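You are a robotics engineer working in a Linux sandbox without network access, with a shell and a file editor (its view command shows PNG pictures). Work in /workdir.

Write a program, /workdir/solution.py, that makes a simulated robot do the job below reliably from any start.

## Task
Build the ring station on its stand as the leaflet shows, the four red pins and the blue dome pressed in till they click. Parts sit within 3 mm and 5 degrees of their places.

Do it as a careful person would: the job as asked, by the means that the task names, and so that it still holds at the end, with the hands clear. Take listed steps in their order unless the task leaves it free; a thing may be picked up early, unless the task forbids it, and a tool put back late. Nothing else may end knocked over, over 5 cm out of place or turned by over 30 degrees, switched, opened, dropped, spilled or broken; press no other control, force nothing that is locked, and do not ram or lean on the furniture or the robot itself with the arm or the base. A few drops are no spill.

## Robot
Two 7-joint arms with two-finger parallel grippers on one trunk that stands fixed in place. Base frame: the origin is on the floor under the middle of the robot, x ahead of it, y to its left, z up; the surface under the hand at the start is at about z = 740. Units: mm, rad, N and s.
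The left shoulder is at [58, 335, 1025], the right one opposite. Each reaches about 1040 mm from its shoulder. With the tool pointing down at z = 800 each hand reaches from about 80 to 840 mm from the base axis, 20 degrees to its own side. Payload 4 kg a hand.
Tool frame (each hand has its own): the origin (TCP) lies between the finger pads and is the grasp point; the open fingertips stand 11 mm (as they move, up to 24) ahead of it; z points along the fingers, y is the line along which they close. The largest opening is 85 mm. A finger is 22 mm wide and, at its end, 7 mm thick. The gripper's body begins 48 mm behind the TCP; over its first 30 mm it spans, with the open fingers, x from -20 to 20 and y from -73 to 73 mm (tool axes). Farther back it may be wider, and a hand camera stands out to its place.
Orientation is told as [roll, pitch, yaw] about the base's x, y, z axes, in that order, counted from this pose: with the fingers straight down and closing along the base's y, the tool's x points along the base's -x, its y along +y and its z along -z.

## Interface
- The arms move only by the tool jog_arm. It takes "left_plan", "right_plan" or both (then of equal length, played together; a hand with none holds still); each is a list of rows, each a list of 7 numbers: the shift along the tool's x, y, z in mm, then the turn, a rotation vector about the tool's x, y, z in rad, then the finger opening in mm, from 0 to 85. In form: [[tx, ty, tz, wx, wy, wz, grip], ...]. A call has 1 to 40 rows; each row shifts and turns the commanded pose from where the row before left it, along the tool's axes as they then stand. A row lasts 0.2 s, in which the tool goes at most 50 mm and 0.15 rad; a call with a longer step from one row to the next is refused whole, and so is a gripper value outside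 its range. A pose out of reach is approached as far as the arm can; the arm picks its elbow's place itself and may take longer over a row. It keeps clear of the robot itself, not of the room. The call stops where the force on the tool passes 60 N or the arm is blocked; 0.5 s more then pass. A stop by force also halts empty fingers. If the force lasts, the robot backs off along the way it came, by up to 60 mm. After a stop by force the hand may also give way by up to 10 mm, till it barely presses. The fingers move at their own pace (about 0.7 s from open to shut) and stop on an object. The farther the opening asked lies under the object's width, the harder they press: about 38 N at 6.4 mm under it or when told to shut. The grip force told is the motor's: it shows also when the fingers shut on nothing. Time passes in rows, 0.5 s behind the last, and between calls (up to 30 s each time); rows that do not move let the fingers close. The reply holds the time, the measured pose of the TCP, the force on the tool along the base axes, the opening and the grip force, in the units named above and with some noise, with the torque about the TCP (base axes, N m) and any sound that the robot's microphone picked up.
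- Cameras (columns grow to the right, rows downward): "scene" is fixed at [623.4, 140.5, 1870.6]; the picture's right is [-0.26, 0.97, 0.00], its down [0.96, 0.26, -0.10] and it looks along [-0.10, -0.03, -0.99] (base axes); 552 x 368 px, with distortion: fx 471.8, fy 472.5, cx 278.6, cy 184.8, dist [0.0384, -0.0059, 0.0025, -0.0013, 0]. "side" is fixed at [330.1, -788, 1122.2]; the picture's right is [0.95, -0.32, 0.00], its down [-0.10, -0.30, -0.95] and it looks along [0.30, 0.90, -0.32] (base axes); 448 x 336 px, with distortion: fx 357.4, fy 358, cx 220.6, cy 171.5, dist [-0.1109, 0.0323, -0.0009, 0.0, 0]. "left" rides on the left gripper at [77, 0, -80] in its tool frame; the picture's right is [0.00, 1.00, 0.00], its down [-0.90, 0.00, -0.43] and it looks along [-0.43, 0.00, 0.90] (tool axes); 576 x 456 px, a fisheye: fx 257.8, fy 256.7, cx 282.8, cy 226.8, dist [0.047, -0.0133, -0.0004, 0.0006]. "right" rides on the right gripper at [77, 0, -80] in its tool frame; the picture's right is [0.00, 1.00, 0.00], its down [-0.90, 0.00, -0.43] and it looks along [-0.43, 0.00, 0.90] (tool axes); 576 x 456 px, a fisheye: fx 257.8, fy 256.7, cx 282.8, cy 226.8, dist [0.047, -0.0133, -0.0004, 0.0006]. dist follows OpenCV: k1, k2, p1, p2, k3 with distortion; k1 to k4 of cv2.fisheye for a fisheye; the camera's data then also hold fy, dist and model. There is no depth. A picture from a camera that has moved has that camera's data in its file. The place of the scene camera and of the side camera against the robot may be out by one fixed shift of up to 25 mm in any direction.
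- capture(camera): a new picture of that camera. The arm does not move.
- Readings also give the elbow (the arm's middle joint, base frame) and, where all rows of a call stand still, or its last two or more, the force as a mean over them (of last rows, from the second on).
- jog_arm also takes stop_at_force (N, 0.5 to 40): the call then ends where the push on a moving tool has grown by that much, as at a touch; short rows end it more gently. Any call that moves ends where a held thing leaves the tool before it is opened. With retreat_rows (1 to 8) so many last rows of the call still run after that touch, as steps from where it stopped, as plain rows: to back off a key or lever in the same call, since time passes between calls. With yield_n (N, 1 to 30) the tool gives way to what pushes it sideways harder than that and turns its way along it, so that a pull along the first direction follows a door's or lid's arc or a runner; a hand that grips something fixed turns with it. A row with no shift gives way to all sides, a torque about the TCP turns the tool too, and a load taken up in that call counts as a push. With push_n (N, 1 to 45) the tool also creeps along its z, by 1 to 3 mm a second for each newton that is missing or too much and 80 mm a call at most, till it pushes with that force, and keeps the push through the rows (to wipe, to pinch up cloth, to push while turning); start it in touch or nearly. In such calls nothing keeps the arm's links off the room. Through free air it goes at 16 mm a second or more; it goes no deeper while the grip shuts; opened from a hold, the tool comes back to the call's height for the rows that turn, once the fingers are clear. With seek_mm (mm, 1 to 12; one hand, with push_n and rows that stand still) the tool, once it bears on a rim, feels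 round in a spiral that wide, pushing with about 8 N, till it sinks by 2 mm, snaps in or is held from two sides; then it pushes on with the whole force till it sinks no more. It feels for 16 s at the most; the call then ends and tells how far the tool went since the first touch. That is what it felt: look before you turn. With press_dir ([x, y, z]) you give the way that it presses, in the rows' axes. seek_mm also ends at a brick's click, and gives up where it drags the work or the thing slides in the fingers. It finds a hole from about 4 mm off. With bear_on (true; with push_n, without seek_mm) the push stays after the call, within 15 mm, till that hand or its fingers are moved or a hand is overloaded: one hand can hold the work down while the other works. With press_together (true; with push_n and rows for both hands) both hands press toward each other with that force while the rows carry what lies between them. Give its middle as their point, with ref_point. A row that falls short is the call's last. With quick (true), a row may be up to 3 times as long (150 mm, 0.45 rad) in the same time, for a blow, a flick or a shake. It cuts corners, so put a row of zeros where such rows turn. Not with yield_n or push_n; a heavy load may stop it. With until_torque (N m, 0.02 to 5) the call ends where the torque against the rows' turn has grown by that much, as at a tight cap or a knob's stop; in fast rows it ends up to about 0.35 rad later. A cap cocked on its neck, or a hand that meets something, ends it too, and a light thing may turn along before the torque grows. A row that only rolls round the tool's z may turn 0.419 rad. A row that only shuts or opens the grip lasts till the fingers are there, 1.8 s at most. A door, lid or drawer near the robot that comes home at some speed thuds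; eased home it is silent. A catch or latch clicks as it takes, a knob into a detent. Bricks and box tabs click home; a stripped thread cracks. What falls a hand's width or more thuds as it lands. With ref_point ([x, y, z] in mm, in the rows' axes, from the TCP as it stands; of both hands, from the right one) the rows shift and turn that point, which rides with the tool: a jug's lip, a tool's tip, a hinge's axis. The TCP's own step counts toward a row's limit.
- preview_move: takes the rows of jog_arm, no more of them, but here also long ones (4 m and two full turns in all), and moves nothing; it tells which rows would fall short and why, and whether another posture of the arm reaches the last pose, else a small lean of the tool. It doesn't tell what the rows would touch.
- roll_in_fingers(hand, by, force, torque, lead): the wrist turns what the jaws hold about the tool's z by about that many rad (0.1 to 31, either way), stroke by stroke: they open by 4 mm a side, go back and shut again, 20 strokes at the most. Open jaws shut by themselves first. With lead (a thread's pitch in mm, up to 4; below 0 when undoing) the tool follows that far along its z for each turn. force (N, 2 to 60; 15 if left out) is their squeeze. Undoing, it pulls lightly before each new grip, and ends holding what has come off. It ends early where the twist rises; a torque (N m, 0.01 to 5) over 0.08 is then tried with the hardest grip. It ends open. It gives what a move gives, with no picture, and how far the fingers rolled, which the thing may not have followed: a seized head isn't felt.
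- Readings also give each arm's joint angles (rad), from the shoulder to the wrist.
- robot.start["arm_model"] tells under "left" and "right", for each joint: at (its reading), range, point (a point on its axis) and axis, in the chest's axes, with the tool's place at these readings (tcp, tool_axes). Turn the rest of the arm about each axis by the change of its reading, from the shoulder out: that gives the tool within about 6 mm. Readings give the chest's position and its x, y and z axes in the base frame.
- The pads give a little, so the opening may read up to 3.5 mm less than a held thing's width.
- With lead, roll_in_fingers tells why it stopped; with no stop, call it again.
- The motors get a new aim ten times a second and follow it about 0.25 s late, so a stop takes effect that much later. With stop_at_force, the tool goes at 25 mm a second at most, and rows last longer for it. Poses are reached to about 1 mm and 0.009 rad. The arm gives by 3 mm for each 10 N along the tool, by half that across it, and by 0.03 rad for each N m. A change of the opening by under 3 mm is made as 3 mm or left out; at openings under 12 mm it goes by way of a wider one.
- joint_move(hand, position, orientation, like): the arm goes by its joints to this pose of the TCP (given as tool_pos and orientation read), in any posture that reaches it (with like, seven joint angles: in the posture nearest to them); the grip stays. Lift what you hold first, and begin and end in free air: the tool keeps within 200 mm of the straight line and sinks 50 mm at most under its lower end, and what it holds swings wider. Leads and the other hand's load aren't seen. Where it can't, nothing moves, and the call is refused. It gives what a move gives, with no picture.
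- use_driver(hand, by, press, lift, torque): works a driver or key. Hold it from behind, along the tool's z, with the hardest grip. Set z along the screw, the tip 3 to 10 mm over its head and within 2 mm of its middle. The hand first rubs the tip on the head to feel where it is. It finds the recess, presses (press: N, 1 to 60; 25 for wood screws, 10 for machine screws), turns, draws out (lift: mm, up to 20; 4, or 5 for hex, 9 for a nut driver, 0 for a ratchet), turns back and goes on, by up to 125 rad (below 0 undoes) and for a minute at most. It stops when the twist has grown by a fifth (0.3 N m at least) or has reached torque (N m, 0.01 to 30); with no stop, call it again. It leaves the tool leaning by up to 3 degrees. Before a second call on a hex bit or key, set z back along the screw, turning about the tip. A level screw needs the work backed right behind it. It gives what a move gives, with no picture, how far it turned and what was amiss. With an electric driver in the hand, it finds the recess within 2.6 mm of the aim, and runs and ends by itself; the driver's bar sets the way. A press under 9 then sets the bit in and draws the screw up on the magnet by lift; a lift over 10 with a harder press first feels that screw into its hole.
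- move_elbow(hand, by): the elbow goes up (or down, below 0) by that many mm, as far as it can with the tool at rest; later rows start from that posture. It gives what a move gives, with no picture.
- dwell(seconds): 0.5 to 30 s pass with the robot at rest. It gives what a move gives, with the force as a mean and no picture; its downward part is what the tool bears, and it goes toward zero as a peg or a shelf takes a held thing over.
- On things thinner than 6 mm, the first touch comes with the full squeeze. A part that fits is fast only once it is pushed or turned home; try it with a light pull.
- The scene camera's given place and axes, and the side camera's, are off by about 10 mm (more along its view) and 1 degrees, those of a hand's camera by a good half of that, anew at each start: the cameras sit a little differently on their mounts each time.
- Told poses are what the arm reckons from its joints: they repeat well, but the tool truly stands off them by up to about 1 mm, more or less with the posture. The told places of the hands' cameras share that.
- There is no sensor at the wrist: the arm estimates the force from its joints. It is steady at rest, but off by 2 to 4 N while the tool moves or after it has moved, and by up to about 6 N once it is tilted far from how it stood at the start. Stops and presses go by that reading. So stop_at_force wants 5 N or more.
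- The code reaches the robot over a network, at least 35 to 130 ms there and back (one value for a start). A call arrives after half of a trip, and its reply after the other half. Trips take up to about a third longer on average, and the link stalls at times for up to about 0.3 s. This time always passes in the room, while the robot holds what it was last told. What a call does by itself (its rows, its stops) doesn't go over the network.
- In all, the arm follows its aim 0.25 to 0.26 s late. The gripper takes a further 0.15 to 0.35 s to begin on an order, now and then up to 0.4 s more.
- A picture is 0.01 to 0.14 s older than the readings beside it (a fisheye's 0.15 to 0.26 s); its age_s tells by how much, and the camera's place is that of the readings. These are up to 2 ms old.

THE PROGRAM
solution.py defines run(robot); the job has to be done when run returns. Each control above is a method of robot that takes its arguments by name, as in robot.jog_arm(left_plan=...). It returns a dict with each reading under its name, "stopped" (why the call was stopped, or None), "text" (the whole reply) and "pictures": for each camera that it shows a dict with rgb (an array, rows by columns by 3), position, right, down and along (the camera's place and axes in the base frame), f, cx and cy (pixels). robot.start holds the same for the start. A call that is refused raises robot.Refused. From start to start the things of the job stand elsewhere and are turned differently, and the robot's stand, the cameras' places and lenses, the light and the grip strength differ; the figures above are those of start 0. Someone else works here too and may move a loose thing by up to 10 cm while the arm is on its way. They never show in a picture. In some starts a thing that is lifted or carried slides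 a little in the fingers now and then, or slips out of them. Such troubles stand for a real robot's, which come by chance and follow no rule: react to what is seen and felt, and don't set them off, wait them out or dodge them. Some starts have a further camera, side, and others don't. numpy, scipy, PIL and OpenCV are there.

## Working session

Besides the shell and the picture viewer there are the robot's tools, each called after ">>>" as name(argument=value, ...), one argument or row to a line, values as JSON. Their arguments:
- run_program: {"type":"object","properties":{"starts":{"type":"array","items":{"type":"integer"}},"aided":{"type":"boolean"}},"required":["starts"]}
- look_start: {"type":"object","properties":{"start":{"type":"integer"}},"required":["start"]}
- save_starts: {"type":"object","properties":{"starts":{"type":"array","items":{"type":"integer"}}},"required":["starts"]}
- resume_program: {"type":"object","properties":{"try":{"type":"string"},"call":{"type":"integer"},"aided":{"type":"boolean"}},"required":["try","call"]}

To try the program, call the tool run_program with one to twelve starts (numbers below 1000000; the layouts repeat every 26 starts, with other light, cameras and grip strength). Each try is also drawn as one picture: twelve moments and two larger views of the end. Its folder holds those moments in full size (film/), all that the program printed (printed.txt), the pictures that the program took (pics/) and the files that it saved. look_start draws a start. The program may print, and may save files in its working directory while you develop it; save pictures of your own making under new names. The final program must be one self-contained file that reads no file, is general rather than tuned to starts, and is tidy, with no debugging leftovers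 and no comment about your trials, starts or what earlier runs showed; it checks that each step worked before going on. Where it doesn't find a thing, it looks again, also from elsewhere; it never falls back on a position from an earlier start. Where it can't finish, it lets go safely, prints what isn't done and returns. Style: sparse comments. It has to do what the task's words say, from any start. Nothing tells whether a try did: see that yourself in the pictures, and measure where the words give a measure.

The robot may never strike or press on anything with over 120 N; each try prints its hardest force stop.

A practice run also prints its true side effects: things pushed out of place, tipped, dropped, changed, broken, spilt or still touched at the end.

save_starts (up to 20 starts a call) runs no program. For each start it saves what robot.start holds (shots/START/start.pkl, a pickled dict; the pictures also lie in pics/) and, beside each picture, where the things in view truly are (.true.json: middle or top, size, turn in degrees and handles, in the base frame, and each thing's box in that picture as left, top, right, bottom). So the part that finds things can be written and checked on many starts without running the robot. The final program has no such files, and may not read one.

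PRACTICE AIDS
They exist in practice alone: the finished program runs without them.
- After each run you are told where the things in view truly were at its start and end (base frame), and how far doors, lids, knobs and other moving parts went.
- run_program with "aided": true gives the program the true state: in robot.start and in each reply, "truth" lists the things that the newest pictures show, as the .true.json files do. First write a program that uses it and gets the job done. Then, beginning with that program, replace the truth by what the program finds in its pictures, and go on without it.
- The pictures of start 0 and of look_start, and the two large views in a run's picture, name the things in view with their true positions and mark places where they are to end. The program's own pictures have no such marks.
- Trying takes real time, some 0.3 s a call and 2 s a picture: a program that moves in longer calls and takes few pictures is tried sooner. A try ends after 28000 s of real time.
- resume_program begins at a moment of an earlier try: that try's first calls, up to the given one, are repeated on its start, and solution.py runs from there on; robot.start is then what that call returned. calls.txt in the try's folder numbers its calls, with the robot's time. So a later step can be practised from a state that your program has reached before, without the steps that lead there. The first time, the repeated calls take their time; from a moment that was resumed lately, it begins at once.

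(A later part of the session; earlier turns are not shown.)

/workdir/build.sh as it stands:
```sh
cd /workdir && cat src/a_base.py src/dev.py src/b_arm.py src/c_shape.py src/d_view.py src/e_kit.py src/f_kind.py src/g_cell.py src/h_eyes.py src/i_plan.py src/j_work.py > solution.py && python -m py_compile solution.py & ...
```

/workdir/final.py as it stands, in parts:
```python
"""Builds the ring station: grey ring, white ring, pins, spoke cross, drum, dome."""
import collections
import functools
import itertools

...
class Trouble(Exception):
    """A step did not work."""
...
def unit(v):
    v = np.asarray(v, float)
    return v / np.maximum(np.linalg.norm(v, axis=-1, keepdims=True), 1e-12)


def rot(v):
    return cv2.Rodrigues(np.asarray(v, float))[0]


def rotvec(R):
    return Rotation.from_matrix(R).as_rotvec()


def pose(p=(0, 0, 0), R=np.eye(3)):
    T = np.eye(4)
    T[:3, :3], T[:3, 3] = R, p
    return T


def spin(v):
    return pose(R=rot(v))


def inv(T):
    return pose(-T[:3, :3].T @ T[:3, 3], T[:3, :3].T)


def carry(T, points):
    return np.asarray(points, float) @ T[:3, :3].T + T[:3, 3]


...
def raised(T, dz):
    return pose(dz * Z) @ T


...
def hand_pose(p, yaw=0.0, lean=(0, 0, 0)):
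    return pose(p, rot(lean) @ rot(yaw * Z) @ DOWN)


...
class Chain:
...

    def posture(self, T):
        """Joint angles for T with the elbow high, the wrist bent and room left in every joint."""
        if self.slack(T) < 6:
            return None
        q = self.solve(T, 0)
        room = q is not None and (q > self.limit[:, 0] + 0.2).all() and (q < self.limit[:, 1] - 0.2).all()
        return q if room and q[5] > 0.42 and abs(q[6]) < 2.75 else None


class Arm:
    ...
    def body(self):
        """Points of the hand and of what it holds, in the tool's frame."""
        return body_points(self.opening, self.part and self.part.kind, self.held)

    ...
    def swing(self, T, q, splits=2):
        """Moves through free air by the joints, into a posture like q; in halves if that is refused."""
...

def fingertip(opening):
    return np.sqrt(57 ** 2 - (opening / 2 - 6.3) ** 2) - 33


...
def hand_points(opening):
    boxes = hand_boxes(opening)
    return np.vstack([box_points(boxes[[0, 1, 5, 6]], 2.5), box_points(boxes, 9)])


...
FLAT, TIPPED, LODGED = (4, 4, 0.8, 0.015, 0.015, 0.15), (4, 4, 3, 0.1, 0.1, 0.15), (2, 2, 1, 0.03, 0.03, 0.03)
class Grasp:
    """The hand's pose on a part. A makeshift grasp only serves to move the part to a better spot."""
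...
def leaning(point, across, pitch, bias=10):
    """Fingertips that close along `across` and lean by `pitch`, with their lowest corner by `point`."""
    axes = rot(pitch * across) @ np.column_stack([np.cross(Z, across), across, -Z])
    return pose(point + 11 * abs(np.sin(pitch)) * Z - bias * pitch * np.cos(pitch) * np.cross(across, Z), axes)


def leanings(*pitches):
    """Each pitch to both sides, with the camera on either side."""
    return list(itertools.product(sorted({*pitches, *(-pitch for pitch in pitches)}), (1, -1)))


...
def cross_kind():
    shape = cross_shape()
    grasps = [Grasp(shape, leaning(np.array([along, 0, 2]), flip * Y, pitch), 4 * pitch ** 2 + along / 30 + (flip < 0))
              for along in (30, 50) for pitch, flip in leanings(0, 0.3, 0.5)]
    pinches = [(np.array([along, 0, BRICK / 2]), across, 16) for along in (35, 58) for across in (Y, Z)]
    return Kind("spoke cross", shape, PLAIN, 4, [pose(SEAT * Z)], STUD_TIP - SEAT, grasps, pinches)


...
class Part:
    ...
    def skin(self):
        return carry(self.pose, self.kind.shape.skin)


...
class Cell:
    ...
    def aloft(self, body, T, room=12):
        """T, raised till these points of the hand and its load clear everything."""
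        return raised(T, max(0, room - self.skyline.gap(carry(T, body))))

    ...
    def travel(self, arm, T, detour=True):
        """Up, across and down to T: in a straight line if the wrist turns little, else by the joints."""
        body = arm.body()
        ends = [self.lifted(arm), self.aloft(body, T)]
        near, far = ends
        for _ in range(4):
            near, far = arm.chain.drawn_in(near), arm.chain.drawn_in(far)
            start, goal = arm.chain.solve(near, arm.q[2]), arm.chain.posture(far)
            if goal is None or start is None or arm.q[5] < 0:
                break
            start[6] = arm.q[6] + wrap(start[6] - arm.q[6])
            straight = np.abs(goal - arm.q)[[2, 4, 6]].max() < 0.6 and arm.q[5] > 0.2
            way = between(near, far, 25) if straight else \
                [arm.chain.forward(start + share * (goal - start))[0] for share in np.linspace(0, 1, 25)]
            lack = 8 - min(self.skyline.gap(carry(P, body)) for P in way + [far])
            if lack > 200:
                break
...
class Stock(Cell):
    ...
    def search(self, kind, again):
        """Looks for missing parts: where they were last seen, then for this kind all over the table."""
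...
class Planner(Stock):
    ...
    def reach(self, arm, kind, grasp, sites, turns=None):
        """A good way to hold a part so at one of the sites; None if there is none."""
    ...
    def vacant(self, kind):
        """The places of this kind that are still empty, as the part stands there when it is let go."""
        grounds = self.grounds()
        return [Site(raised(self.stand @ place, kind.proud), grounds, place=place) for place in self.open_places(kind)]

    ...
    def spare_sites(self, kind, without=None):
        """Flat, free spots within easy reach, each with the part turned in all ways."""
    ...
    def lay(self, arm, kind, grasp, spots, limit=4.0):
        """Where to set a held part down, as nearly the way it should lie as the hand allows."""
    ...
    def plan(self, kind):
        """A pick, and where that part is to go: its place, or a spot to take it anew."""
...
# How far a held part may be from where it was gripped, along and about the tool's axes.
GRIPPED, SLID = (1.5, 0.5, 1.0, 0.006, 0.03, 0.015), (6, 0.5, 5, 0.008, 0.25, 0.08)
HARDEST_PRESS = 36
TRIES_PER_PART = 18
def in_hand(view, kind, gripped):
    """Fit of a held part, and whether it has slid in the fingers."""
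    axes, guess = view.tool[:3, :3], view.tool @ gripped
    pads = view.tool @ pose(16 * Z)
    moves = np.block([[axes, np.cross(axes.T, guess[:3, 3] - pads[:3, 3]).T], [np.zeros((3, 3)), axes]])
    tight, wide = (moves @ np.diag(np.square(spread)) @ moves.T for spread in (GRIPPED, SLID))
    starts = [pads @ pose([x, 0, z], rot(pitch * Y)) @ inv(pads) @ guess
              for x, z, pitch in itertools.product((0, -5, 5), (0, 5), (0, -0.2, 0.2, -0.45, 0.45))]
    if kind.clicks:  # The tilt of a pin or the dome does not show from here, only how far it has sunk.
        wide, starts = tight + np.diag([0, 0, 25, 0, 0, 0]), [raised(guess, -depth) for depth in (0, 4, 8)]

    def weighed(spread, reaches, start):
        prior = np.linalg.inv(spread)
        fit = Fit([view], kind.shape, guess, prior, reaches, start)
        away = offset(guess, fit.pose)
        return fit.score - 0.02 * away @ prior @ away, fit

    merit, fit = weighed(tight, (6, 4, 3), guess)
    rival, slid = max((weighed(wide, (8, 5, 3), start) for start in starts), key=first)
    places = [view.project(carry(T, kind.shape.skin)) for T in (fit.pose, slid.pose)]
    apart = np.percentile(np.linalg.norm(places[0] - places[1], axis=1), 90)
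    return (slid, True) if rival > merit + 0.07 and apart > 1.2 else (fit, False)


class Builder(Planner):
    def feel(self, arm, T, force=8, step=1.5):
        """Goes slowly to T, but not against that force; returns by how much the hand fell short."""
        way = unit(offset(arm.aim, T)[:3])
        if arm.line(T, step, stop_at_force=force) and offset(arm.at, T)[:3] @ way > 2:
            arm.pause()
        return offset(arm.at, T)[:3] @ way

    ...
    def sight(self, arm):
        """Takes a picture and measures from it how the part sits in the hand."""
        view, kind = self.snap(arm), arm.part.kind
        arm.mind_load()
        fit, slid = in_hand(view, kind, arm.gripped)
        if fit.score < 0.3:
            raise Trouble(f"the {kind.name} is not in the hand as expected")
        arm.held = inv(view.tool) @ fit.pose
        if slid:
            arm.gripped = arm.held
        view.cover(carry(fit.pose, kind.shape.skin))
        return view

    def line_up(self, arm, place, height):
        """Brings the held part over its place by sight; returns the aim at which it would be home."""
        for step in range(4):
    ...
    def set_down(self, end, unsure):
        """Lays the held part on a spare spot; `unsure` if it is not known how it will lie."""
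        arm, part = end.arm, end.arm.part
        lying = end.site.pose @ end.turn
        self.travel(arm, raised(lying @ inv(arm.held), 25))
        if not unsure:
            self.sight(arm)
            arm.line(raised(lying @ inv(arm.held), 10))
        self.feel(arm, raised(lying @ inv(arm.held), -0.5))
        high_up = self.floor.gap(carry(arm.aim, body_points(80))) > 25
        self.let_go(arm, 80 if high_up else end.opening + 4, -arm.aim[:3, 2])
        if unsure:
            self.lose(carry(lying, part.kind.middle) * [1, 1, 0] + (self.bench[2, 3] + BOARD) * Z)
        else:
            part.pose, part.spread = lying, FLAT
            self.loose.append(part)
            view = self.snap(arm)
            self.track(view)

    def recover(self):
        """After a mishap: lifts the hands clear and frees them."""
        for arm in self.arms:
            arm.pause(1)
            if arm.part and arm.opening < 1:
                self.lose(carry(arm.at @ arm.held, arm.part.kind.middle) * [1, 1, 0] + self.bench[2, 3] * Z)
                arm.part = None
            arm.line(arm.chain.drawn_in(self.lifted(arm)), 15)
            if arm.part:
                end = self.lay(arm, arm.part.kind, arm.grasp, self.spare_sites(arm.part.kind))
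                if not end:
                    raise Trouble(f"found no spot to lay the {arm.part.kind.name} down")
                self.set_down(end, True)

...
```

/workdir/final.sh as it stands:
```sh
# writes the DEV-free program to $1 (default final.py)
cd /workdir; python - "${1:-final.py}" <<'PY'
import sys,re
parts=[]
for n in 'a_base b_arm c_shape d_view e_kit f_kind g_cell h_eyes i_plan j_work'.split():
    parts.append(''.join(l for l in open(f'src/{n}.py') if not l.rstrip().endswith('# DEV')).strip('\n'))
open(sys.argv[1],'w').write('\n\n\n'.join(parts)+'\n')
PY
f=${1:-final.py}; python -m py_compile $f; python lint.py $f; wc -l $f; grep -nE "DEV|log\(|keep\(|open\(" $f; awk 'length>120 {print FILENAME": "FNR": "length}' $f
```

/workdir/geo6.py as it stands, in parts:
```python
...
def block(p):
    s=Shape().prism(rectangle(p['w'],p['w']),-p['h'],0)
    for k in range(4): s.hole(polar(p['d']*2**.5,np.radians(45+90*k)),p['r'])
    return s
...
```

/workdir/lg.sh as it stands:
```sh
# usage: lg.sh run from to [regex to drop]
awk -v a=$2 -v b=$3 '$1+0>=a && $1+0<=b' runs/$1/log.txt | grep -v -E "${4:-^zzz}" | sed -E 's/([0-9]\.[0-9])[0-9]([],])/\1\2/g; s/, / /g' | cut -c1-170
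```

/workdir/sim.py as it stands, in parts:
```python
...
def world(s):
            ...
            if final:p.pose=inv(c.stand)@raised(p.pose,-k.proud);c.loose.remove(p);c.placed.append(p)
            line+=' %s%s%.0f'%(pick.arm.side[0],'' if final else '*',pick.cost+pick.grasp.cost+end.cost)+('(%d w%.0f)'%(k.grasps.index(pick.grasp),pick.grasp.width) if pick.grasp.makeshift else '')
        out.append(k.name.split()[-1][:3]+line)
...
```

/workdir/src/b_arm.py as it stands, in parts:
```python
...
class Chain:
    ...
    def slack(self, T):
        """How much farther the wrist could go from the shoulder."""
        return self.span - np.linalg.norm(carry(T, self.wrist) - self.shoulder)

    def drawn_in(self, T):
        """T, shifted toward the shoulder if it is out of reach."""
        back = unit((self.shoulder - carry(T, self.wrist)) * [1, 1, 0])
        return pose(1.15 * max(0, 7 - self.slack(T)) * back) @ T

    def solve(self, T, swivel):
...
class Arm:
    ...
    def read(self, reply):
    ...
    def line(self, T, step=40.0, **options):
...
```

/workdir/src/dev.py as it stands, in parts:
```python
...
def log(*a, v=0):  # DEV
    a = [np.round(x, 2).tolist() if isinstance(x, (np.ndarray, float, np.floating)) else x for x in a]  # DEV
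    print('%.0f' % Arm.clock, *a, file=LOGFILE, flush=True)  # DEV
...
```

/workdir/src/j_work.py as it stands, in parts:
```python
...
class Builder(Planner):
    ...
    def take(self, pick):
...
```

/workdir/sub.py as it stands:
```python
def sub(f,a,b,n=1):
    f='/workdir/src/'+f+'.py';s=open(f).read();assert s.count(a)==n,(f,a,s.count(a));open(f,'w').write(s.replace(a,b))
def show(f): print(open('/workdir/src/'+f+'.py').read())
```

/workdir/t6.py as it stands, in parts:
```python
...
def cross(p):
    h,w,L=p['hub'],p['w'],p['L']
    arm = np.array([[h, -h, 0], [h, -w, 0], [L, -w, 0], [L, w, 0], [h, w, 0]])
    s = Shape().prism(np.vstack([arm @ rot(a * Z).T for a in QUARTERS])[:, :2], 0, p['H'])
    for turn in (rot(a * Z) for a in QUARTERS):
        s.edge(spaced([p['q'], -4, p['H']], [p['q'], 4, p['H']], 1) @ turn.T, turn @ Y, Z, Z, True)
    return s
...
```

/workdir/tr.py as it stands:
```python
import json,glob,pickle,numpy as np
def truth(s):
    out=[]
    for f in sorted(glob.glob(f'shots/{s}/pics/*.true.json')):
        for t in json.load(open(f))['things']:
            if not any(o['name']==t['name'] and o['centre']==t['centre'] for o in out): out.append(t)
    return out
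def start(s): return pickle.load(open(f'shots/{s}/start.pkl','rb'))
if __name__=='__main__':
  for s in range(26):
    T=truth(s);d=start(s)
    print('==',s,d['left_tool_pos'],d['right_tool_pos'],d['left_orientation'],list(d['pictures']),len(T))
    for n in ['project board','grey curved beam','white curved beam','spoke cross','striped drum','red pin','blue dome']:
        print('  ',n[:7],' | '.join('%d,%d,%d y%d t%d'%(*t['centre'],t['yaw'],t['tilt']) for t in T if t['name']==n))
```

View /workdir/runs/027_start144/film.png

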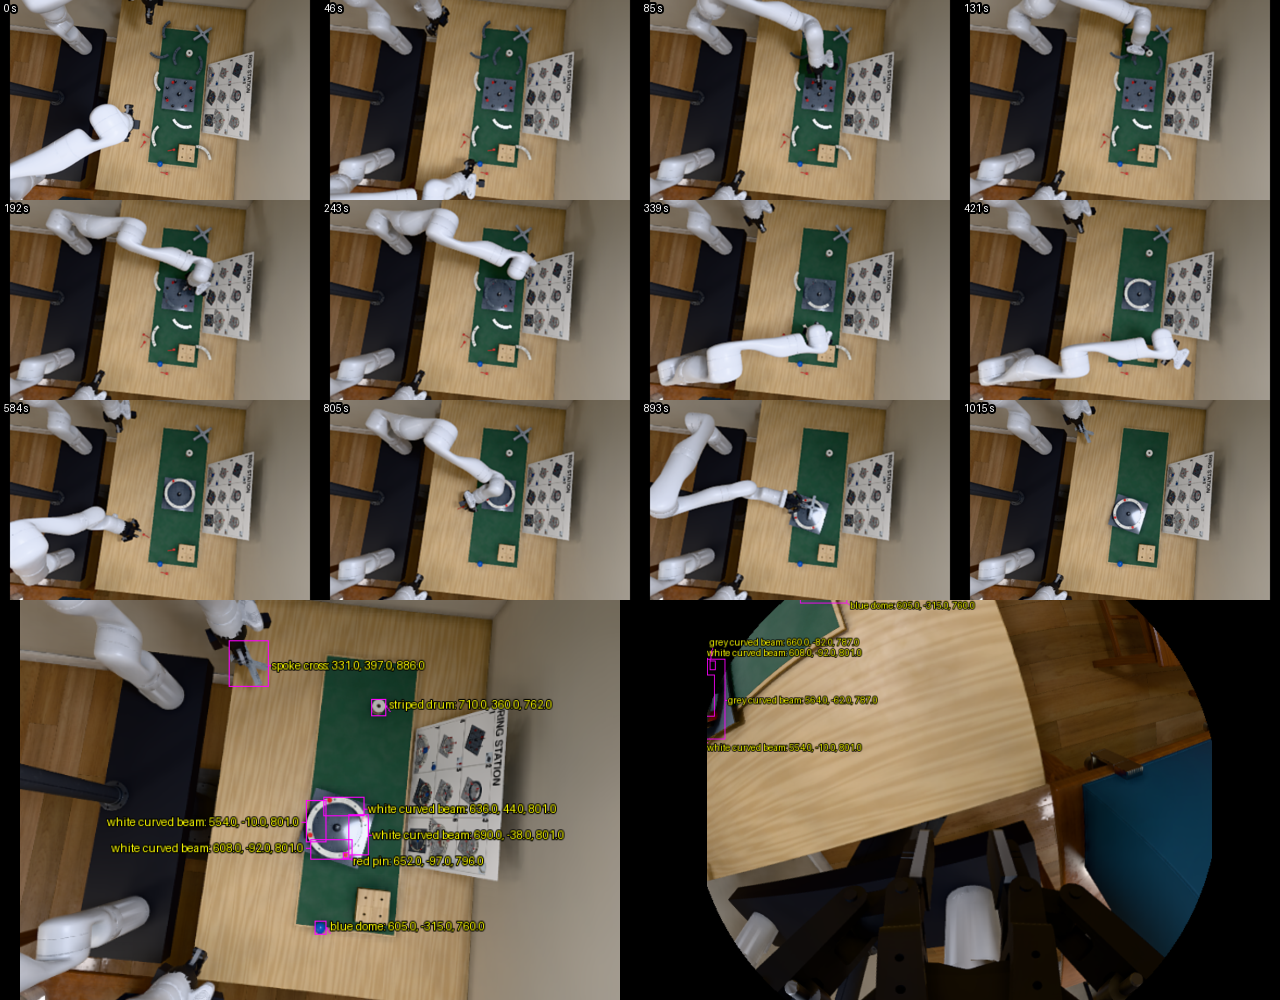

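```bash
cd /workdir && cat > slid.py <<'E'
import re,glob
for f in sorted(glob.glob('runs/0[12]*/log.txt')):
    if int(f[5:8])<16: continue
    L=open(f).read().split('\n')
    for i,l in enumerate(L):
        m=re.search(r'slid ([a-z ]+) (-?[\d.]+) (-?[\d.]+) \[(.*)\] apart ([\d.]+)',l)
        if m and float(m[3])>float(m[2])+.07 and float(m[5])>1.2:
            v=[round(float(x)) for x in m[4].split(',')]
            g=[re.search(r' g (\d+)',x)[1] for x in L[:i] if ' plan ' in x][-1]
            print(f[5:17],l.split()[0],m[1],'g',g,m[2],m[3],v)
E
python slid.py; echo; sh lg.sh 027_start146 150 170 | cut -c1-150; echo; sh lg.sh 027_start153 815 900 "stand 0.[5-9]" | cut -c1-130 | head -24
```

```text
019_start109 559 grey beam g 12 0.45 0.54 [-3, 0, 2, 0, -3, 2]
019_start109 1612 white beam g 3 0.39 0.63 [0, 0, 1, 1, -10, 3]
019_start110 1228 white beam g 2 0.41 0.77 [-3, 0, 0, 0, 0, -1]
019_start110 1577 white beam g 2 0.43 0.77 [-2, 0, 0, 0, -1, -2]
019_start110 2388 white beam g 2 0.45 0.79 [-2, 0, -1, 0, -1, -2]
019_start110 2482 white beam g 2 0.2 0.8 [-3, 0, 0, 0, -1, -2]
019_start110 3065 white beam g 5 0.69 0.79 [-2, 0, -2, 0, -2, -2]
020_start114 485 white beam g 5 0.58 0.69 [0, 0, 4, 0, 12, -3]
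021_start116 2271 spoke cross g 3 0.16 0.64 [0, 0, -14, 0, 22, 1]
021_start116 2386 spoke cross g 3 0.22 0.74 [0, 0, -6, 0, 8, 0]
021_start116 2404 spoke cross g 3 0.15 0.65 [-1, 0, -12, 0, 23, 0]
022_start116 1750 blue dome g 2 0.72 0.8 [0, 0, -3, 0, 0, 0]
023_start119 2447 blue dome g 0 0.64 0.72 [-1, 0, 2, 0, 1, 0]
026_start126 131 grey beam g 0 0.61 0.71 [-1, 0, 3, 0, -1, 0]
026_start136 322 grey beam g 4 0.58 0.65 [0, 0, 1, 0, -4, 2]
026_start140 914 spoke cross g 0 0.07 0.68 [-2, 0, 24, 0, -44, 0]
027_start144 434 white beam g 29 0.66 0.75 [-2, 0, 2, 0, -2, -1]
027_start144 886 spoke cross g 2 0.08 0.57 [-22, -1, 23, 0, -75, -2]
027_start146 347 grey beam g 1 0.41 0.65 [-1, 0, 5, 0, 1, 1]
027_start146 387 grey beam g 5 0.31 0.53 [-5, 0, 2, 0, -16, 1]
027_start148 855 spoke cross g 2 0.57 0.74 [2, 0, 0, 1, 15, 0]
027_start152 241 grey beam g 1 0.52 0.66 [-2, 0, 4, 0, -2, 0]

151  stand 0.7 1048 [-0.1 -0.0 -0.2 0.3 0.4 0.0]
151  placed 0.56 [0.0 -0.2 0.1 0.1 0.9 0.4]
152 plan grey beam right cost 0.1 g 0 from [343.4 94.1 765.3] [-0.0 0.0 -1.0] 28.9 to [678.4 -105.9 806.2] [0.0 0.0 -1.0] tilt 0.0
166  feel 8 [-1.1 0.1 -10.5] [-0.4 -2.0 0.4] True
167 TROUBLE the fingers met something at the grey beam

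826  feel 8 [-0.5 -0.5 0.2] [-1.3 -3.3 -2.6] False
828  took [-0.7 1.0 -0.1] opening 14.0 [-0.7 -1.1 -2.6]
840  hand 0.48 53 [-1.2 -0.0 -0.4 0.0 3.2 0.0]
840   slid red pin 0.43 0.49 [-2.7 -0.0 1.7 -0.0 3.0 -0.1] apart 0.99
840  miss [0.5 0.2 -46.0 2.3 2.1 0.5]
843  hand 0.45 58 [-1.5 -0.0 -0.5 0.0 -0.4 0.0]
843  miss [0.3 -0.5 -37.3 -2.2 -2.0 -0.5]
846  hand 0.44 55 [-1.2 -0.0 -0.6 0.0 2.8 0.0]
846   slid red pin 0.39 0.45 [-2.5 -0.0 1.2 -0.0 1.8 -0.1] apart 0.81
846  miss [-0.0 -0.1 -37.6 1.9 1.8 0.5]
849  hand 0.43 57 [-1.8 -0.2 -1.1 0.0 -0.2 0.0]
849  miss [0.4 -0.7 -37.3 -2.1 -1.9 -0.7]
853  feel 8 [-0.2 -0.3 -21.4] [1.2 -1.5 8.4] True
858  wiggle [0.3 0.4 0.0] [0.2 -1.9 10.4] None
860  hand 0.5 53 [-1.2 0.0 -0.2 -0.0 3.7 -0.0]
860   slid red pin 0.45 0.5 [-2.8 -0.0 1.8 -0.0 2.3 -0.2] apart 0.68
860  miss [-1.0 0.9 -41.0 3.0 2.9 0.4]
863  hand 0.49 57 [-1.8 -0.1 -1.1 0.0 1.0 0.0]
863  miss [0.5 -0.9 -37.3 -2.3 -1.9 -0.5]
866  hand 0.49 53 [-1.2 0.0 -0.3 -0.0 3.2 -0.0]
866  miss [-0.6 1.0 -37.8 1.5 1.4 0.6]
868  hand 0.47 57 [-1.7 -0.1 -1.2 0.0 0.6 0.0]
868  miss [0.7 -1.0 -37.4 -1.6 -1.4 -0.3]
873  feel 8 [-0.1 -0.2 -21.9] [1.6 -2.0 8.1] True
```

```bash
cd /workdir && grep -n "def in_hand" -A32 src/j_work.py | cut -c1-190 | grep -E "DEV|rival|merit"; grep -n "def install" -A6 src/j_work.py | cut -c1-160; grep -n "body_points(\|\.body()" src/*.py | cut -c1-150; cat > t16.py <<'E'
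import sys; sys.argv=sys.argv[:1]
exec(open('/workdir/sim.py').read().split("if __name__")[0])
g['log']=lambda *a:None
c=world(8)
a=c.arms[0]; ch=a.chain
print(ch.limit.T, ch.wrist, ch.span)
for dz in (0,20,40,60,90):
    for yaw in (0,np.pi):
        T=hand_pose([506,0,813+dz],yaw,0.6*Y); print(dz,yaw,T[:3,2],round(ch.slack(T)),ch.solve(ch.drawn_in(T),0))
for x,y in ((623,100),(623,0),(623,-50),(673,100),(673,50),(673,0),(673,-50),(782,497),(750,430),(750,360),(800,300)):
    print(x,y,[round(ch.slack(hand_pose([x,y,z]))) for z in (772,802,865,950)])
E
python t16.py
```

```text
26-    merit, fit = weighed(tight, (6, 4, 3), guess)
27-    rival, slid = max((weighed(wide, (8, 5, 3), start) for start in starts), key=first)
30-    log(' hand', fit.score, fit.count, offset(gripped, inv(view.tool) @ fit.pose) * [1, 1, 1, 100, 100, 100], v=2)  # DEV
31-    if rival > merit + 0.05: log('  slid', kind.name, merit, rival, offset(gripped, inv(view.tool) @ slid.pose) * [1, 1, 1, 100, 100, 100], 'apart', apart)  # DEV
32-    return (slid, True) if rival > merit + 0.07 and apart > 1.2 else (fit, False)
40-            log(' lag', offset(arm.at, T)[:3], arm.force)  # DEV
147:    def install(self, end):
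148-        arm, part, kind = end.arm, end.arm.part, end.arm.part.kind
149-        place = end.site.place
150-        dev_drop(self, arm, raised(self.stand @ place @ end.turn @ inv(arm.held), kind.entry + 14))  # DEV
151-        self.travel(arm, raised(self.stand @ place @ end.turn @ inv(arm.held), kind.entry + 14))
152-        beyond, leeway = 7 if kind.proud else 1, 5 if kind.clicks else 3
153-        for attempt in range(3):
src/b_arm.py:86:        return body_points(self.opening, self.part and self.part.kind, self.held)
src/dev.py:45:    if back: P = b.aloft(arm.body(), pose(-40 * way) @ P)  # DEV
src/dev.py:46:    if arm.chain.posture(b.aloft(arm.body(), P)) is None: return  # DEV
src/dev.py:48:    if back: arm.line(b.aloft(arm.body(), pose(40 * way) @ P) if 0 else raised(P, b.aloft(arm.body(), pose(4 * v) @ P)[2, 3] - P[2, 3]))
src/e_kit.py:104:def body_points(opening, kind=None, held=None):
src/g_cell.py:132:        return raised(arm.aim, np.clip(room - self.skyline.gap(carry(arm.aim, arm.body())), 0, 180))
src/g_cell.py:149:        body = arm.body()
src/g_cell.py:202:            T = self.aloft(arm.body(), T)
src/i_plan.py:29:            hand = np.vstack([body_points(grasp.width + play), body_points(grasp.width)[::5]])
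src/i_plan.py:41:        above = self.aloft(body_points(best.opening, kind, inv(grasp.pose)), best.tool)
src/j_work.py:83:        skin, hand = arm.part.skin[::2], carry(arm.aim, body_points(arm.opening))
src/j_work.py:240:        high_up = self.floor.gap(carry(arm.aim, body_points(80))) > 25
[[-3.05 -2.2  -3.05  0.03 -3.05 -2.04 -3.05]
 [ 3.05  2.2   3.05  2.53  3.05  2.04  3.05]] [  -0.14    0.17 -309.5 ] 735.2374661735018
0 0 [-0.56  0.   -0.83] 27 [ 0.49  1.26  0.    0.59 -0.28  1.83  2.66]
0 3.141592653589793 [-0.56  0.   -0.83] 27 [ 0.49  1.26  0.    0.59 -0.28  1.83 -0.48]
20 0 [-0.56  0.   -0.83] 26 [ 0.49  1.24  0.    0.57 -0.28  1.86  2.65]
20 3.141592653589793 [-0.56  0.   -0.83] 26 [ 0.49  1.24  0.    0.57 -0.28  1.86 -0.49]
40 0 [-0.56  0.   -0.83] 24 [ 0.49  1.22  0.    0.55 -0.28  1.9   2.64]
40 3.141592653589793 [-0.56  0.   -0.83] 24 [ 0.49  1.22  0.    0.55 -0.28  1.9  -0.51]
60 0 [-0.56  0.   -0.83] 21 [ 0.49  1.2   0.    0.53 -0.29  1.94  2.62]
60 3.141592653589793 [-0.56  0.   -0.83] 21 [ 0.49  1.2   0.    0.53 -0.29  1.94 -0.52]
90 0 [-0.56  0.   -0.83] 16 [ 0.49  1.18  0.    0.47 -0.3   2.02  2.6 ]
90 3.141592653589793 [-0.56  0.   -0.83] 16 [ 0.49  1.18  0.    0.47 -0.3   2.01 -0.54]
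623 100 [121, 118, 106, 80]
623 0 [76, 73, 62, 38]
623 -50 [50, 47, 36, 13]
673 100 [75, 72, 61, 37]
673 50 [56, 52, 42, 18]
673 0 [33, 30, 20, -3]
673 -50 [8, 5, -5, -27]
782 497 [-8, -11, -21, -42]
750 430 [35, 32, 21, -1]
750 360 [41, 38, 27, 5]
800 300 [-9, -12, -22, -43]
```

```bash
cd /workdir && cp -r src src_bak_ctx6b && python - <<'E'
import sys;sys.path.insert(0,'/workdir')
from sub import sub
sub('a_base', "import collections\n", "import collections\nimport copy\n")
# travel may use more of the joints' range than planning does
sub('b_arm', '''    def posture(self, T):
        """Joint angles for T with the elbow high, the wrist bent and room left in every joint."""''', '''    def posture(self, T, spare=0.2):
        """Joint angles for T with the elbow high, the wrist bent and some range to spare in every joint."""''')
sub('b_arm', "(q > self.limit[:, 0] + 0.2).all() and (q < self.limit[:, 1] - 0.2).all()", "(q > self.limit[:, 0] + spare).all() and (q < self.limit[:, 1] - spare).all()")
sub('g_cell', "arm.chain.posture(far)\n", "arm.chain.posture(far, 0.06)\n")
sub('e_kit', '''def body_points(opening, kind=None, held=None):
    hand = hand_points(int(np.clip(opening, 0, 85)))
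    return np.vstack([hand, carry(held, kind.shape.skin[::3])]) if kind else hand
''', '''def swung(held, pitch):
    """A held part's pose after it has turned between the pads."""
    return PADS @ spin(pitch * Y) @ inv(PADS) @ held


def droops(kind, held):
    """Angles by which a long part that is held off its middle may swing down."""
    lever = carry(held, kind.middle)[0]
    return [-0.3 * np.sign(lever) * step for step in range(1, 6) if kind.reach > 50 and abs(lever) > 18]


def body_points(opening, kind=None, held=None):
    """Points of the hand and of its load, however that may swing."""
    load = [carry(swung(held, pitch), kind.shape.skin[::3]) for pitch in [0, *droops(kind, held)]] if kind else []
    return np.vstack([hand_points(int(np.clip(opening, 0, 85))), *load])
''')
sub('e_kit', '''

def fingertip(opening):''', '''PADS = pose(16 * Z)


def fingertip(opening):''')
sub('f_kind', '''    grasps = [Grasp(shape, leaning(np.array([along, 0, 2]), flip * Y, pitch), 4 * pitch ** 2 + along / 30 + (flip < 0))
              for along in (30, 50) for pitch, flip in leanings(0, 0.3, 0.5)]
''', '''    across_hub = Grasp(shape, leaning(2 * Z, unit(X + Y), 0), 0)
    grasps = [Grasp(shape, leaning(np.array([along, 0, 2]), flip * Y, pitch), 4 * pitch ** 2 + along / 15 + (flip < 0))
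              for along in (30, 50) for pitch, flip in leanings(0, 0.3, 0.5)] + [across_hub]
''')
sub('j_work', '''    pads = view.tool @ pose(16 * Z)
    moves = np.block([[axes, np.cross(axes.T, guess[:3, 3] - pads[:3, 3]).T], [np.zeros((3, 3)), axes]])
    tight, wide = (moves @ np.diag(np.square(spread)) @ moves.T for spread in (GRIPPED, SLID))
    starts = [pads @ pose([x, 0, z], rot(pitch * Y)) @ inv(pads) @ guess
              for x, z, pitch in itertools.product((0, -5, 5), (0, 5), (0, -0.2, 0.2, -0.45, 0.45))]
''', '''    lever, swings = guess[:3, 3] - (view.tool @ PADS)[:3, 3], droops(kind, gripped)
    moves = np.block([[axes, np.cross(axes.T, lever).T], [np.zeros((3, 3)), axes]])
    tight, wide = (moves @ np.diag(np.square(spread)) @ moves.T for spread in (GRIPPED, SWUNG if swings else SLID))
    starts = [view.tool @ pose([x, 0, z]) @ swung(gripped, pitch)
              for x, z, pitch in itertools.product((0, -5, 5), (0, 5), (0, -0.2, 0.2, -0.45, 0.45, *swings[1:]))]
''')
sub('j_work', '''GRIPPED, SLID = (1.5, 0.5, 1.0, 0.006, 0.03, 0.015), (6, 0.5, 5, 0.008, 0.25, 0.08)
''', '''GRIPPED = (1.5, 0.5, 1.0, 0.006, 0.03, 0.015)
SLID = (6, 0.5, 5, 0.008, 0.25, 0.08)
SWUNG = (6, 0.5, 5, 0.008, 0.7, 0.08)
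''')
sub('j_work', '''            arm.gripped = arm.held
''', '''            arm.gripped = arm.held
        if slid and abs(rotvec((arm.held @ arm.grasp.pose)[:3, :3])[1]) > 0.3:
            arm.grasp = copy.copy(arm.grasp)
            arm.grasp.pose = inv(arm.held)
            raise Trouble(f"the {kind.name} has swung round in the fingers")
''')
sub('j_work', '''        self.travel(arm, raised(self.stand @ place @ end.turn @ inv(arm.held), kind.entry + 14))
''', '''        self.travel(arm, self.aloft(arm.body(), self.stand @ place @ end.turn @ inv(arm.held)))
''')
sub('j_work', '''        self.travel(arm, raised(lying @ inv(arm.held), 25))
''', '''        self.travel(arm, self.aloft(arm.body(), lying @ inv(arm.held)))
''')
sub('j_work', '''        self.feel(arm, raised(lying @ inv(arm.held), -0.5))
''', '''        down = raised(lying @ inv(arm.held), -0.5)
        if self.feel(arm, down) > 6:  # The force reading wavers, so an early stop has to be confirmed.
            self.feel(arm, down)
''')
sub('j_work', '''                end = self.lay(arm, arm.part.kind, arm.grasp, self.spare_sites(arm.part.kind))
''', '''                spots = self.spare_sites(arm.part.kind)
                end = self.lay(arm, arm.part.kind, arm.grasp, spots[self.snags["lay"] % 3:] or spots)
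                self.snags["lay"] += 1
''')
E
sh final.sh; sh build.sh; grep -n "^PADS" -B2 -A3 final.py | cut -c1-100; export OMP_NUM_THREADS=1; sed -i "s/+('(%d w%.0f)'%(k.grasps.index(pick.grasp),pick.grasp.width) if pick.grasp.makeshift else '')/+('(%d w%.0f)'%(k.grasps.index(pick.grasp),pick.grasp.width) if pick.grasp.makeshift or k.order==4 else '')/" sim.py; (python sim.py $(seq 0 12) > v/s1.txt 2>&1 & python sim.py $(seq 13 25) > v/s2.txt 2>&1; wait); cat v/s1.txt v/s2.txt | awk -F'|' '{print $1 "|" $2 "|" $4}' | sed 's/bea//g' | cut -c1-110; grep -c FAIL v/s1.txt v/s2.txt
```

```text
once: ['run']
unused shifted_poses {'row'}
1974 final.py
422:        red, green, blue = np.log(sample(self.rgb, pixels) + 8).T
2066 solution.py
616-
617-CAMERA = pose([77, 0, -80], np.column_stack([Y, unit([-0.902, 0, -0.4316]), unit([-0.4316, 0, 0.
618:PADS = pose(16 * Z)
619-
620-
621-def fingertip(opening):
0 7s  l0 l0 l0 l3 |  r0 l1 r1 r*3 l0 | cro l0(0 w45) 
1 3s  l0 r0 l1 r3 |  l0 r1 r0 r*5 r2 | cro l2(3 w16) 
2 5s  l0 l0 l0 l1 |  l0 r0 r1 r*3 l1 | cro l0(0 w45) 
3 6s  l0 l0 l1 r1 |  r0 r0 r0 r2 | cro l3(3 w16) 
4 6s  l0 l0 l3 l4 |  l0 r0 r1 r3 | cro l3(3 w16) 
5 8s  l0 l1 r2 l*1 l1 |  r0 r0 r1 r*1 r2 | cro l0(0 w45) 
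6 3s  l0 l0 l0 r1 |  l0 r0 r1 r1 | cro l0(0 w45) 
7 5s  l0 l0 l0 l1 |  l0 l0 r0 l1 | cro l0(0 w45) 
8 5s  l0 l0 l1 l3 |  r0 r1 l2 r*2 l0 | cro l0(0 w45) 
9 6s  r0 r0 l0 l1 |  r0 r0 r0 r1 | cro l0(0 w45) 
10 5s  l0 l0 l0 l1 |  r0 r0 r1 r2 | cro l1(0 w45) 
11 5s  l0 l0 l0 l1 |  l0 r0 r1 r1 | cro l0(0 w45) 
12 5s  l0 l0 l0 l1 |  l0 r0 l1 r1 | cro l0(0 w45) 
13 8s  l0 l1 l1 l4 |  r0 r0 r1 l4 | cro l0(0 w45) 
14 5s  l0 l0 l1 l3 |  l0 l0 r3 r3 | cro l2(3 w16) 
15 5s  l0 l0 l0 l2 |  r0 l0 r0 r1 | cro l0(0 w45) 
16 5s  l0 r0 l0 l1 |  r0 r0 r0 r*2 r1 | cro l0(0 w45) 
17 5s  l0 l0 l0 l1 |  r0 r1 l1 r1 | cro l0(0 w45) 
18 7s  l0 l0 l0 l4 |  r0 r0 r1 r*3 l0 | cro l0(0 w45) 
19 6s  r0 l0 l0 l1 |  r0 r0 r0 r1 | cro l0(0 w45) 
20 6s  l0 l0 l0 r1 |  l0 r0 r1 r*1 l1 | cro l0(0 w45) 
21 7s  l0 r0 l0 l1 |  r0 r0 r0 l2 | cro l0(0 w45) 
22 6s  l0 l0 l0 l0 |  l0 l0 l0 r1 | cro l0(0 w45) 
23 5s  l0 l0 l2 l3 |  l0 r0 l2 l3 | cro l0(0 w45) 
24 6s  l0 r0 l0 l1 |  r0 r0 r2 r4 | cro l0(0 w45) 
25 3s  l0 l0 l0 l0 |  l0 l0 l0 r0 | cro l0(0 w45) 
v/s1.txt:0
v/s2.txt:0
```

```bash
cd /workdir && cat rs.sh; ls runs/027_start144 | grep ck_ | sed 's/ck_//; s/.pkl//' | sort -n | awk '$1>840 && $1<900'; sh rs.sh 027_start144 $(ls runs/027_start144 | grep ck_ | sed 's/ck_//; s/.pkl//' | sort -n | awk '$1>860 && $1<870' | head -1)
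```

```text
# usage: rs.sh run time  -> chooses the last checkpoint at or before that time, prints its call
cd /workdir; f=$(ls runs/$1/ck_*.pkl | sed -E 's/.*ck_(.*)\.pkl/\1/' | sort -n | awk -v t=$2 '$1<=t+0.6' | tail -1)
echo /workdir/runs/$1/ck_$f.pkl > resume.txt; grep " $f s dwell" runs/$1/calls.txt
868.2
499 868.2 s dwell
```

>>> resume_program(
  try="027_start144",
  call=499,
)

```text
start 144: the program ran to its end; ended at 999 s after 89 calls; force stops 0; side effects: none; picture: runs/028_start144/film.png
truly, at the start (base frame, mm): grey curved beam middle [527.0, 327.0, 755.0], turned 176.0 degrees; white curved beam middle [557.0, -160.0, 756.0], turned 87.0 degrees; grey curved beam middle [632.0, 338.0, 755.0], turned 82.0 degrees; white curved beam middle [532.0, 165.0, 756.0], turned 102.0 degrees; grey curved beam middle [548.0, 501.0, 755.0], turned 79.0 degrees; white curved beam middle [708.0, -78.0, 756.0], turned 165.0 degrees; grey curved beam middle [781.0, 293.0, 755.0], turned -93.0 degrees; white curved beam middle [854.0, -217.0, 753.0], turned -36.0 degrees; spoke cross middle [782.0, 497.0, 756.0], turned -50.0 degrees; striped drum middle [710.0, 360.0, 762.0], turned -99.0 degrees; red pin middle [492.0, -218.0, 747.0], turned 151.0 degrees; red pin middle [662.0, -231.0, 756.0], turned 108.0 degrees; red pin middle [505.0, -168.0, 747.0], turned -112.0 degrees; red pin middle [635.0, -365.0, 747.0], turned 84.0 degrees; blue dome middle [605.0, -315.0, 760.0], turned 93.0 degrees; project board middle [678.0, 100.0, 762.0], turned -90.0 degrees
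truly, at the end (base frame, mm): grey curved beam middle [624.0, 149.0, 787.0], turned 45.0 degrees; white curved beam middle [673.0, 31.0, 801.0], turned 180.0 degrees; grey curved beam middle [624.0, 51.0, 787.0], turned 135.0 degrees; white curved beam middle [674.0, 169.0, 801.0], turned -1.0 degrees; grey curved beam middle [723.0, 149.0, 787.0], turned -45.0 degrees; white curved beam middle [604.0, 101.0, 801.0], turned 90.0 degrees; grey curved beam middle [722.0, 51.0, 787.0], turned -135.0 degrees; white curved beam middle [743.0, 100.0, 801.0], turned -90.0 degrees; spoke cross middle [673.0, 100.0, 788.0], turned -90.0 degrees; striped drum middle [673.0, 100.0, 807.0], turned -120.0 degrees; red pin middle [629.0, 167.0, 796.0], turned -26.0 degrees; red pin middle [740.0, 145.0, 796.0], turned 92.0 degrees; red pin middle [718.0, 34.0, 796.0], turned -146.0 degrees; red pin middle [604.0, 82.0, 769.0], turned 49.0 degrees; blue dome middle [673.0, 100.0, 831.0], turned 95.0 degrees
```

```bash
cd /workdir && sh lg.sh 028_start144 0 925 "stand 0.[5-9]" | cut -c1-150 | head -20; ls runs/028_start144 | grep -E "^k" | head -8 | tr '\n' ' '; ls runs/028_start144/film | tr '\n' ' '; python - <<'E'
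import cv2,glob,numpy as np
f=sorted(glob.glob('runs/028_start144/k*hand*.jpg'))[0]
a=cv2.resize(cv2.imread(f),None,fx=.55,fy=.55)
b=cv2.imread(sorted(glob.glob('runs/028_start144/film/*.png'))[0]); print(b.shape)
h,w=b.shape[:2]; b=cv2.resize(b[h//4:3*h//4, w//3:2*w//3],(500,a.shape[0]))
cv2.imwrite('v/a.png',np.hstack([b,a]))
E
```

```text
859 plan spoke cross left cost 2.49 g 3 from [757.3 474.6 776.3] [0.2 0.1 -0.9] 28.0 to [640.1 98.9 808.0] [0.3 0.0 -0.9] tilt 0.0
871  feel 8 [0.3 -0.4 0.2] [1.5 1.7 0.6] False
872  took [-0.6 0.1 0.3] opening 15.7 [1.3 1.1 0.0]
877  hand 0.76 335 [-0.3 -0.1 0.0 -0.1 0.1 -0.3]
877  miss [0.1 -0.1 -147.8 0.5 0.2 -0.3]
882  hand 0.71 337 [-0.4 -0.1 -0.3 -0.1 -2.1 -0.2]
882  miss [0.1 0.6 -51.2 -0.3 -2.2 -0.5]
885  hand 0.72 335 [-0.3 -0.1 -0.1 -0.2 -0.8 -0.3]
885  miss [-0.4 0.0 -51.1 -0.4 0.8 0.1]
895  feel 12 [0.4 -0.0 -0.7] [2.9 2.5 5.7] False
898  placed 0.86 [-0.0 -0.0 0.5 -0.6 2.8 0.2]
900 plan drum left cost 0.01 g 0 from [711.9 360.2 775.8] [0.0 -0.0 -1.0] 51.99 to [673.9 99.7 819.9] [0.0 0.0 -1.0] tilt 0.0
912  feel 8 [-0.0 -0.3 0.4] [2.5 1.8 0.9] False
914  took [-1.5 -0.2 -0.6] opening 39.7 [2.5 1.8 0.5]
918  hand 0.69 245 [0.1 -0.1 2.1 -0.0 1.8 -0.0]
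918   slid drum 0.59 0.71 [-0.3 -0.1 2.8 -0.0 1.8 0.5] apart 0.47
918  miss [-0.9 -0.9 -47.7 0.3 1.8 -0.0]
922  hand 0.7 243 [0.0 -0.1 2.1 0.0 1.8 -0.0]
922   slid drum 0.6 0.69 [-0.3 -0.1 2.8 0.0 1.8 -0.0] apart 0.39
922  miss [0.1 0.3 -38.0 0.4 0.0 -0.0]
k000_pick_867.jpg k001_hand_877.jpg k002_hand_882.jpg k003_hand_885.jpg k004_placed_898.jpg k005_pick_908.jpg k006_hand_918.jpg k007_hand_922.jpg 00_0s.png 01_46s.png 02_85s.png 03_131s.png 04_192s.png 05_243s.png 06_339s.png 07_421s.png 08_583s.png 09_799s.png 10_887s.png 11_999s.png (400, 640, 3)
```

View /workdir/v/a.png

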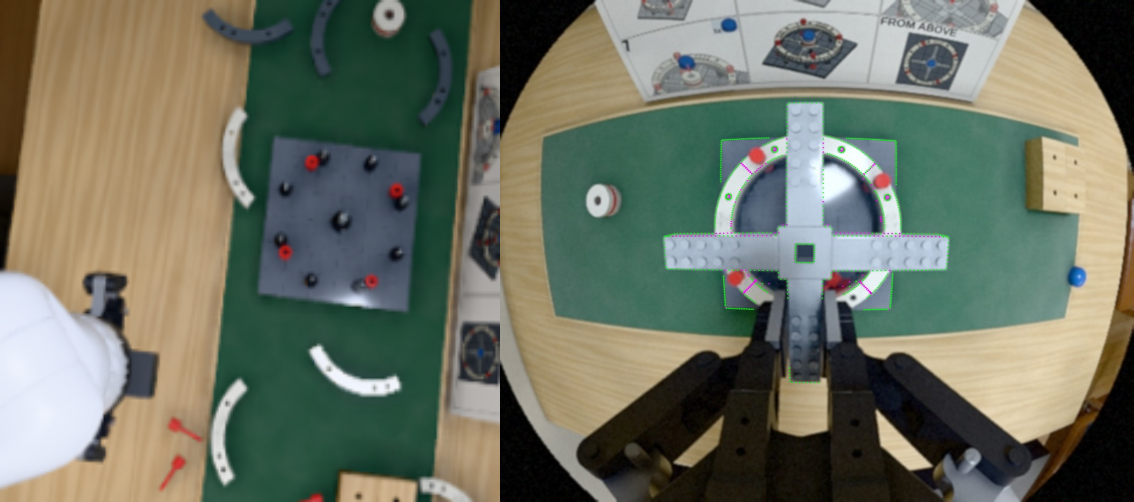

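```bash
cd /workdir && cat >> src/dev.py <<'E'
import json; CFG = json.load(open('/workdir/drops.json'))  # DEV
def dev_case(b, name):  # DEV
    key = int(round(abs(b.robot.start['left_tool_pos'][0]) * 10))  # DEV
    todo = b.__dict__.setdefault('todo', {CFG['cases'][key % len(CFG['cases'])]} if 'cases' in CFG else set())  # DEV
    hit = [c for c in todo if c.startswith(name)]; todo -= set(hit)  # DEV
    if hit: log('CASE', hit)  # DEV
    return hit and hit[0]  # DEV
def dev_flip(b):  # DEV
    for p in b.loose:  # DEV
        if p.kind.order == 4 and dev_case(b, 'flip'): p.pose, p.spread = p.pose @ p.kind.flip, LODGED  # DEV
def dev_swing(b, pick, end):  # DEV
    kind = pick.site.part.kind; case = kind.order == 4 and dev_case(b, 'swing')  # DEV
    if not case: return pick, end  # DEV
    g = Grasp(kind.shape, leaning(np.array([30., 0, 2]), Y, 0.95), 0)  # DEV
    if abs(carry(inv(g.pose), kind.middle)[2]) < 25: g = Grasp(kind.shape, leaning(np.array([30., 0, 2]), Y, -0.95), 0)  # DEV
    lie = copy.copy(g); lie.pose = inv(swung(inv(g.pose), np.sign(carry(inv(g.pose), kind.middle)[0]) * float(case[5:])))  # DEV
    p, e = b.reach(pick.arm, kind, g, [pick.site]), b.reach(pick.arm, kind, lie, b.vacant(kind))  # DEV
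    log('swing', bool(p), bool(e))  # DEV
    if not (p and e): return pick, end  # DEV
    b.lie = lie; return p, e  # DEV
def dev_lie(b, arm):  # DEV
    lie = b.__dict__.pop('lie', None)  # DEV
    if lie: arm.line(raised(arm.aim, 30)); arm.grasp = lie; arm.held = arm.gripped = inv(lie.pose)  # DEV
E
python - <<'E'
import sys;sys.path.insert(0,'/workdir')
from sub import sub
sub('j_work', '''            pick, end = self.plan(kind)
''', '''            dev_flip(self)  # DEV
            pick, end = self.plan(kind)
            pick, end = dev_swing(self, pick, end)  # DEV
''')
sub('j_work', '''            self.take(pick)
''', '''            self.take(pick)
            dev_lie(self, pick.arm)  # DEV
''')
sub('j_work', '''        return [kind for kind in self.kinds
''', '''        if 'only' in CFG: return [k for k in self.kinds[3:4] if not any(p.kind is k for p in self.placed)]  # DEV
        return [kind for kind in self.kinds
''')
E
echo '{"only":1,"cases":["none","swing0.7","swing1.1","flip"]}' > drops.json; sh build.sh; sh final.sh | tail -2
```

```text
2093 solution.py
1974 final.py
422:        red, green, blue = np.log(sample(self.rgb, pixels) + 8).T
```

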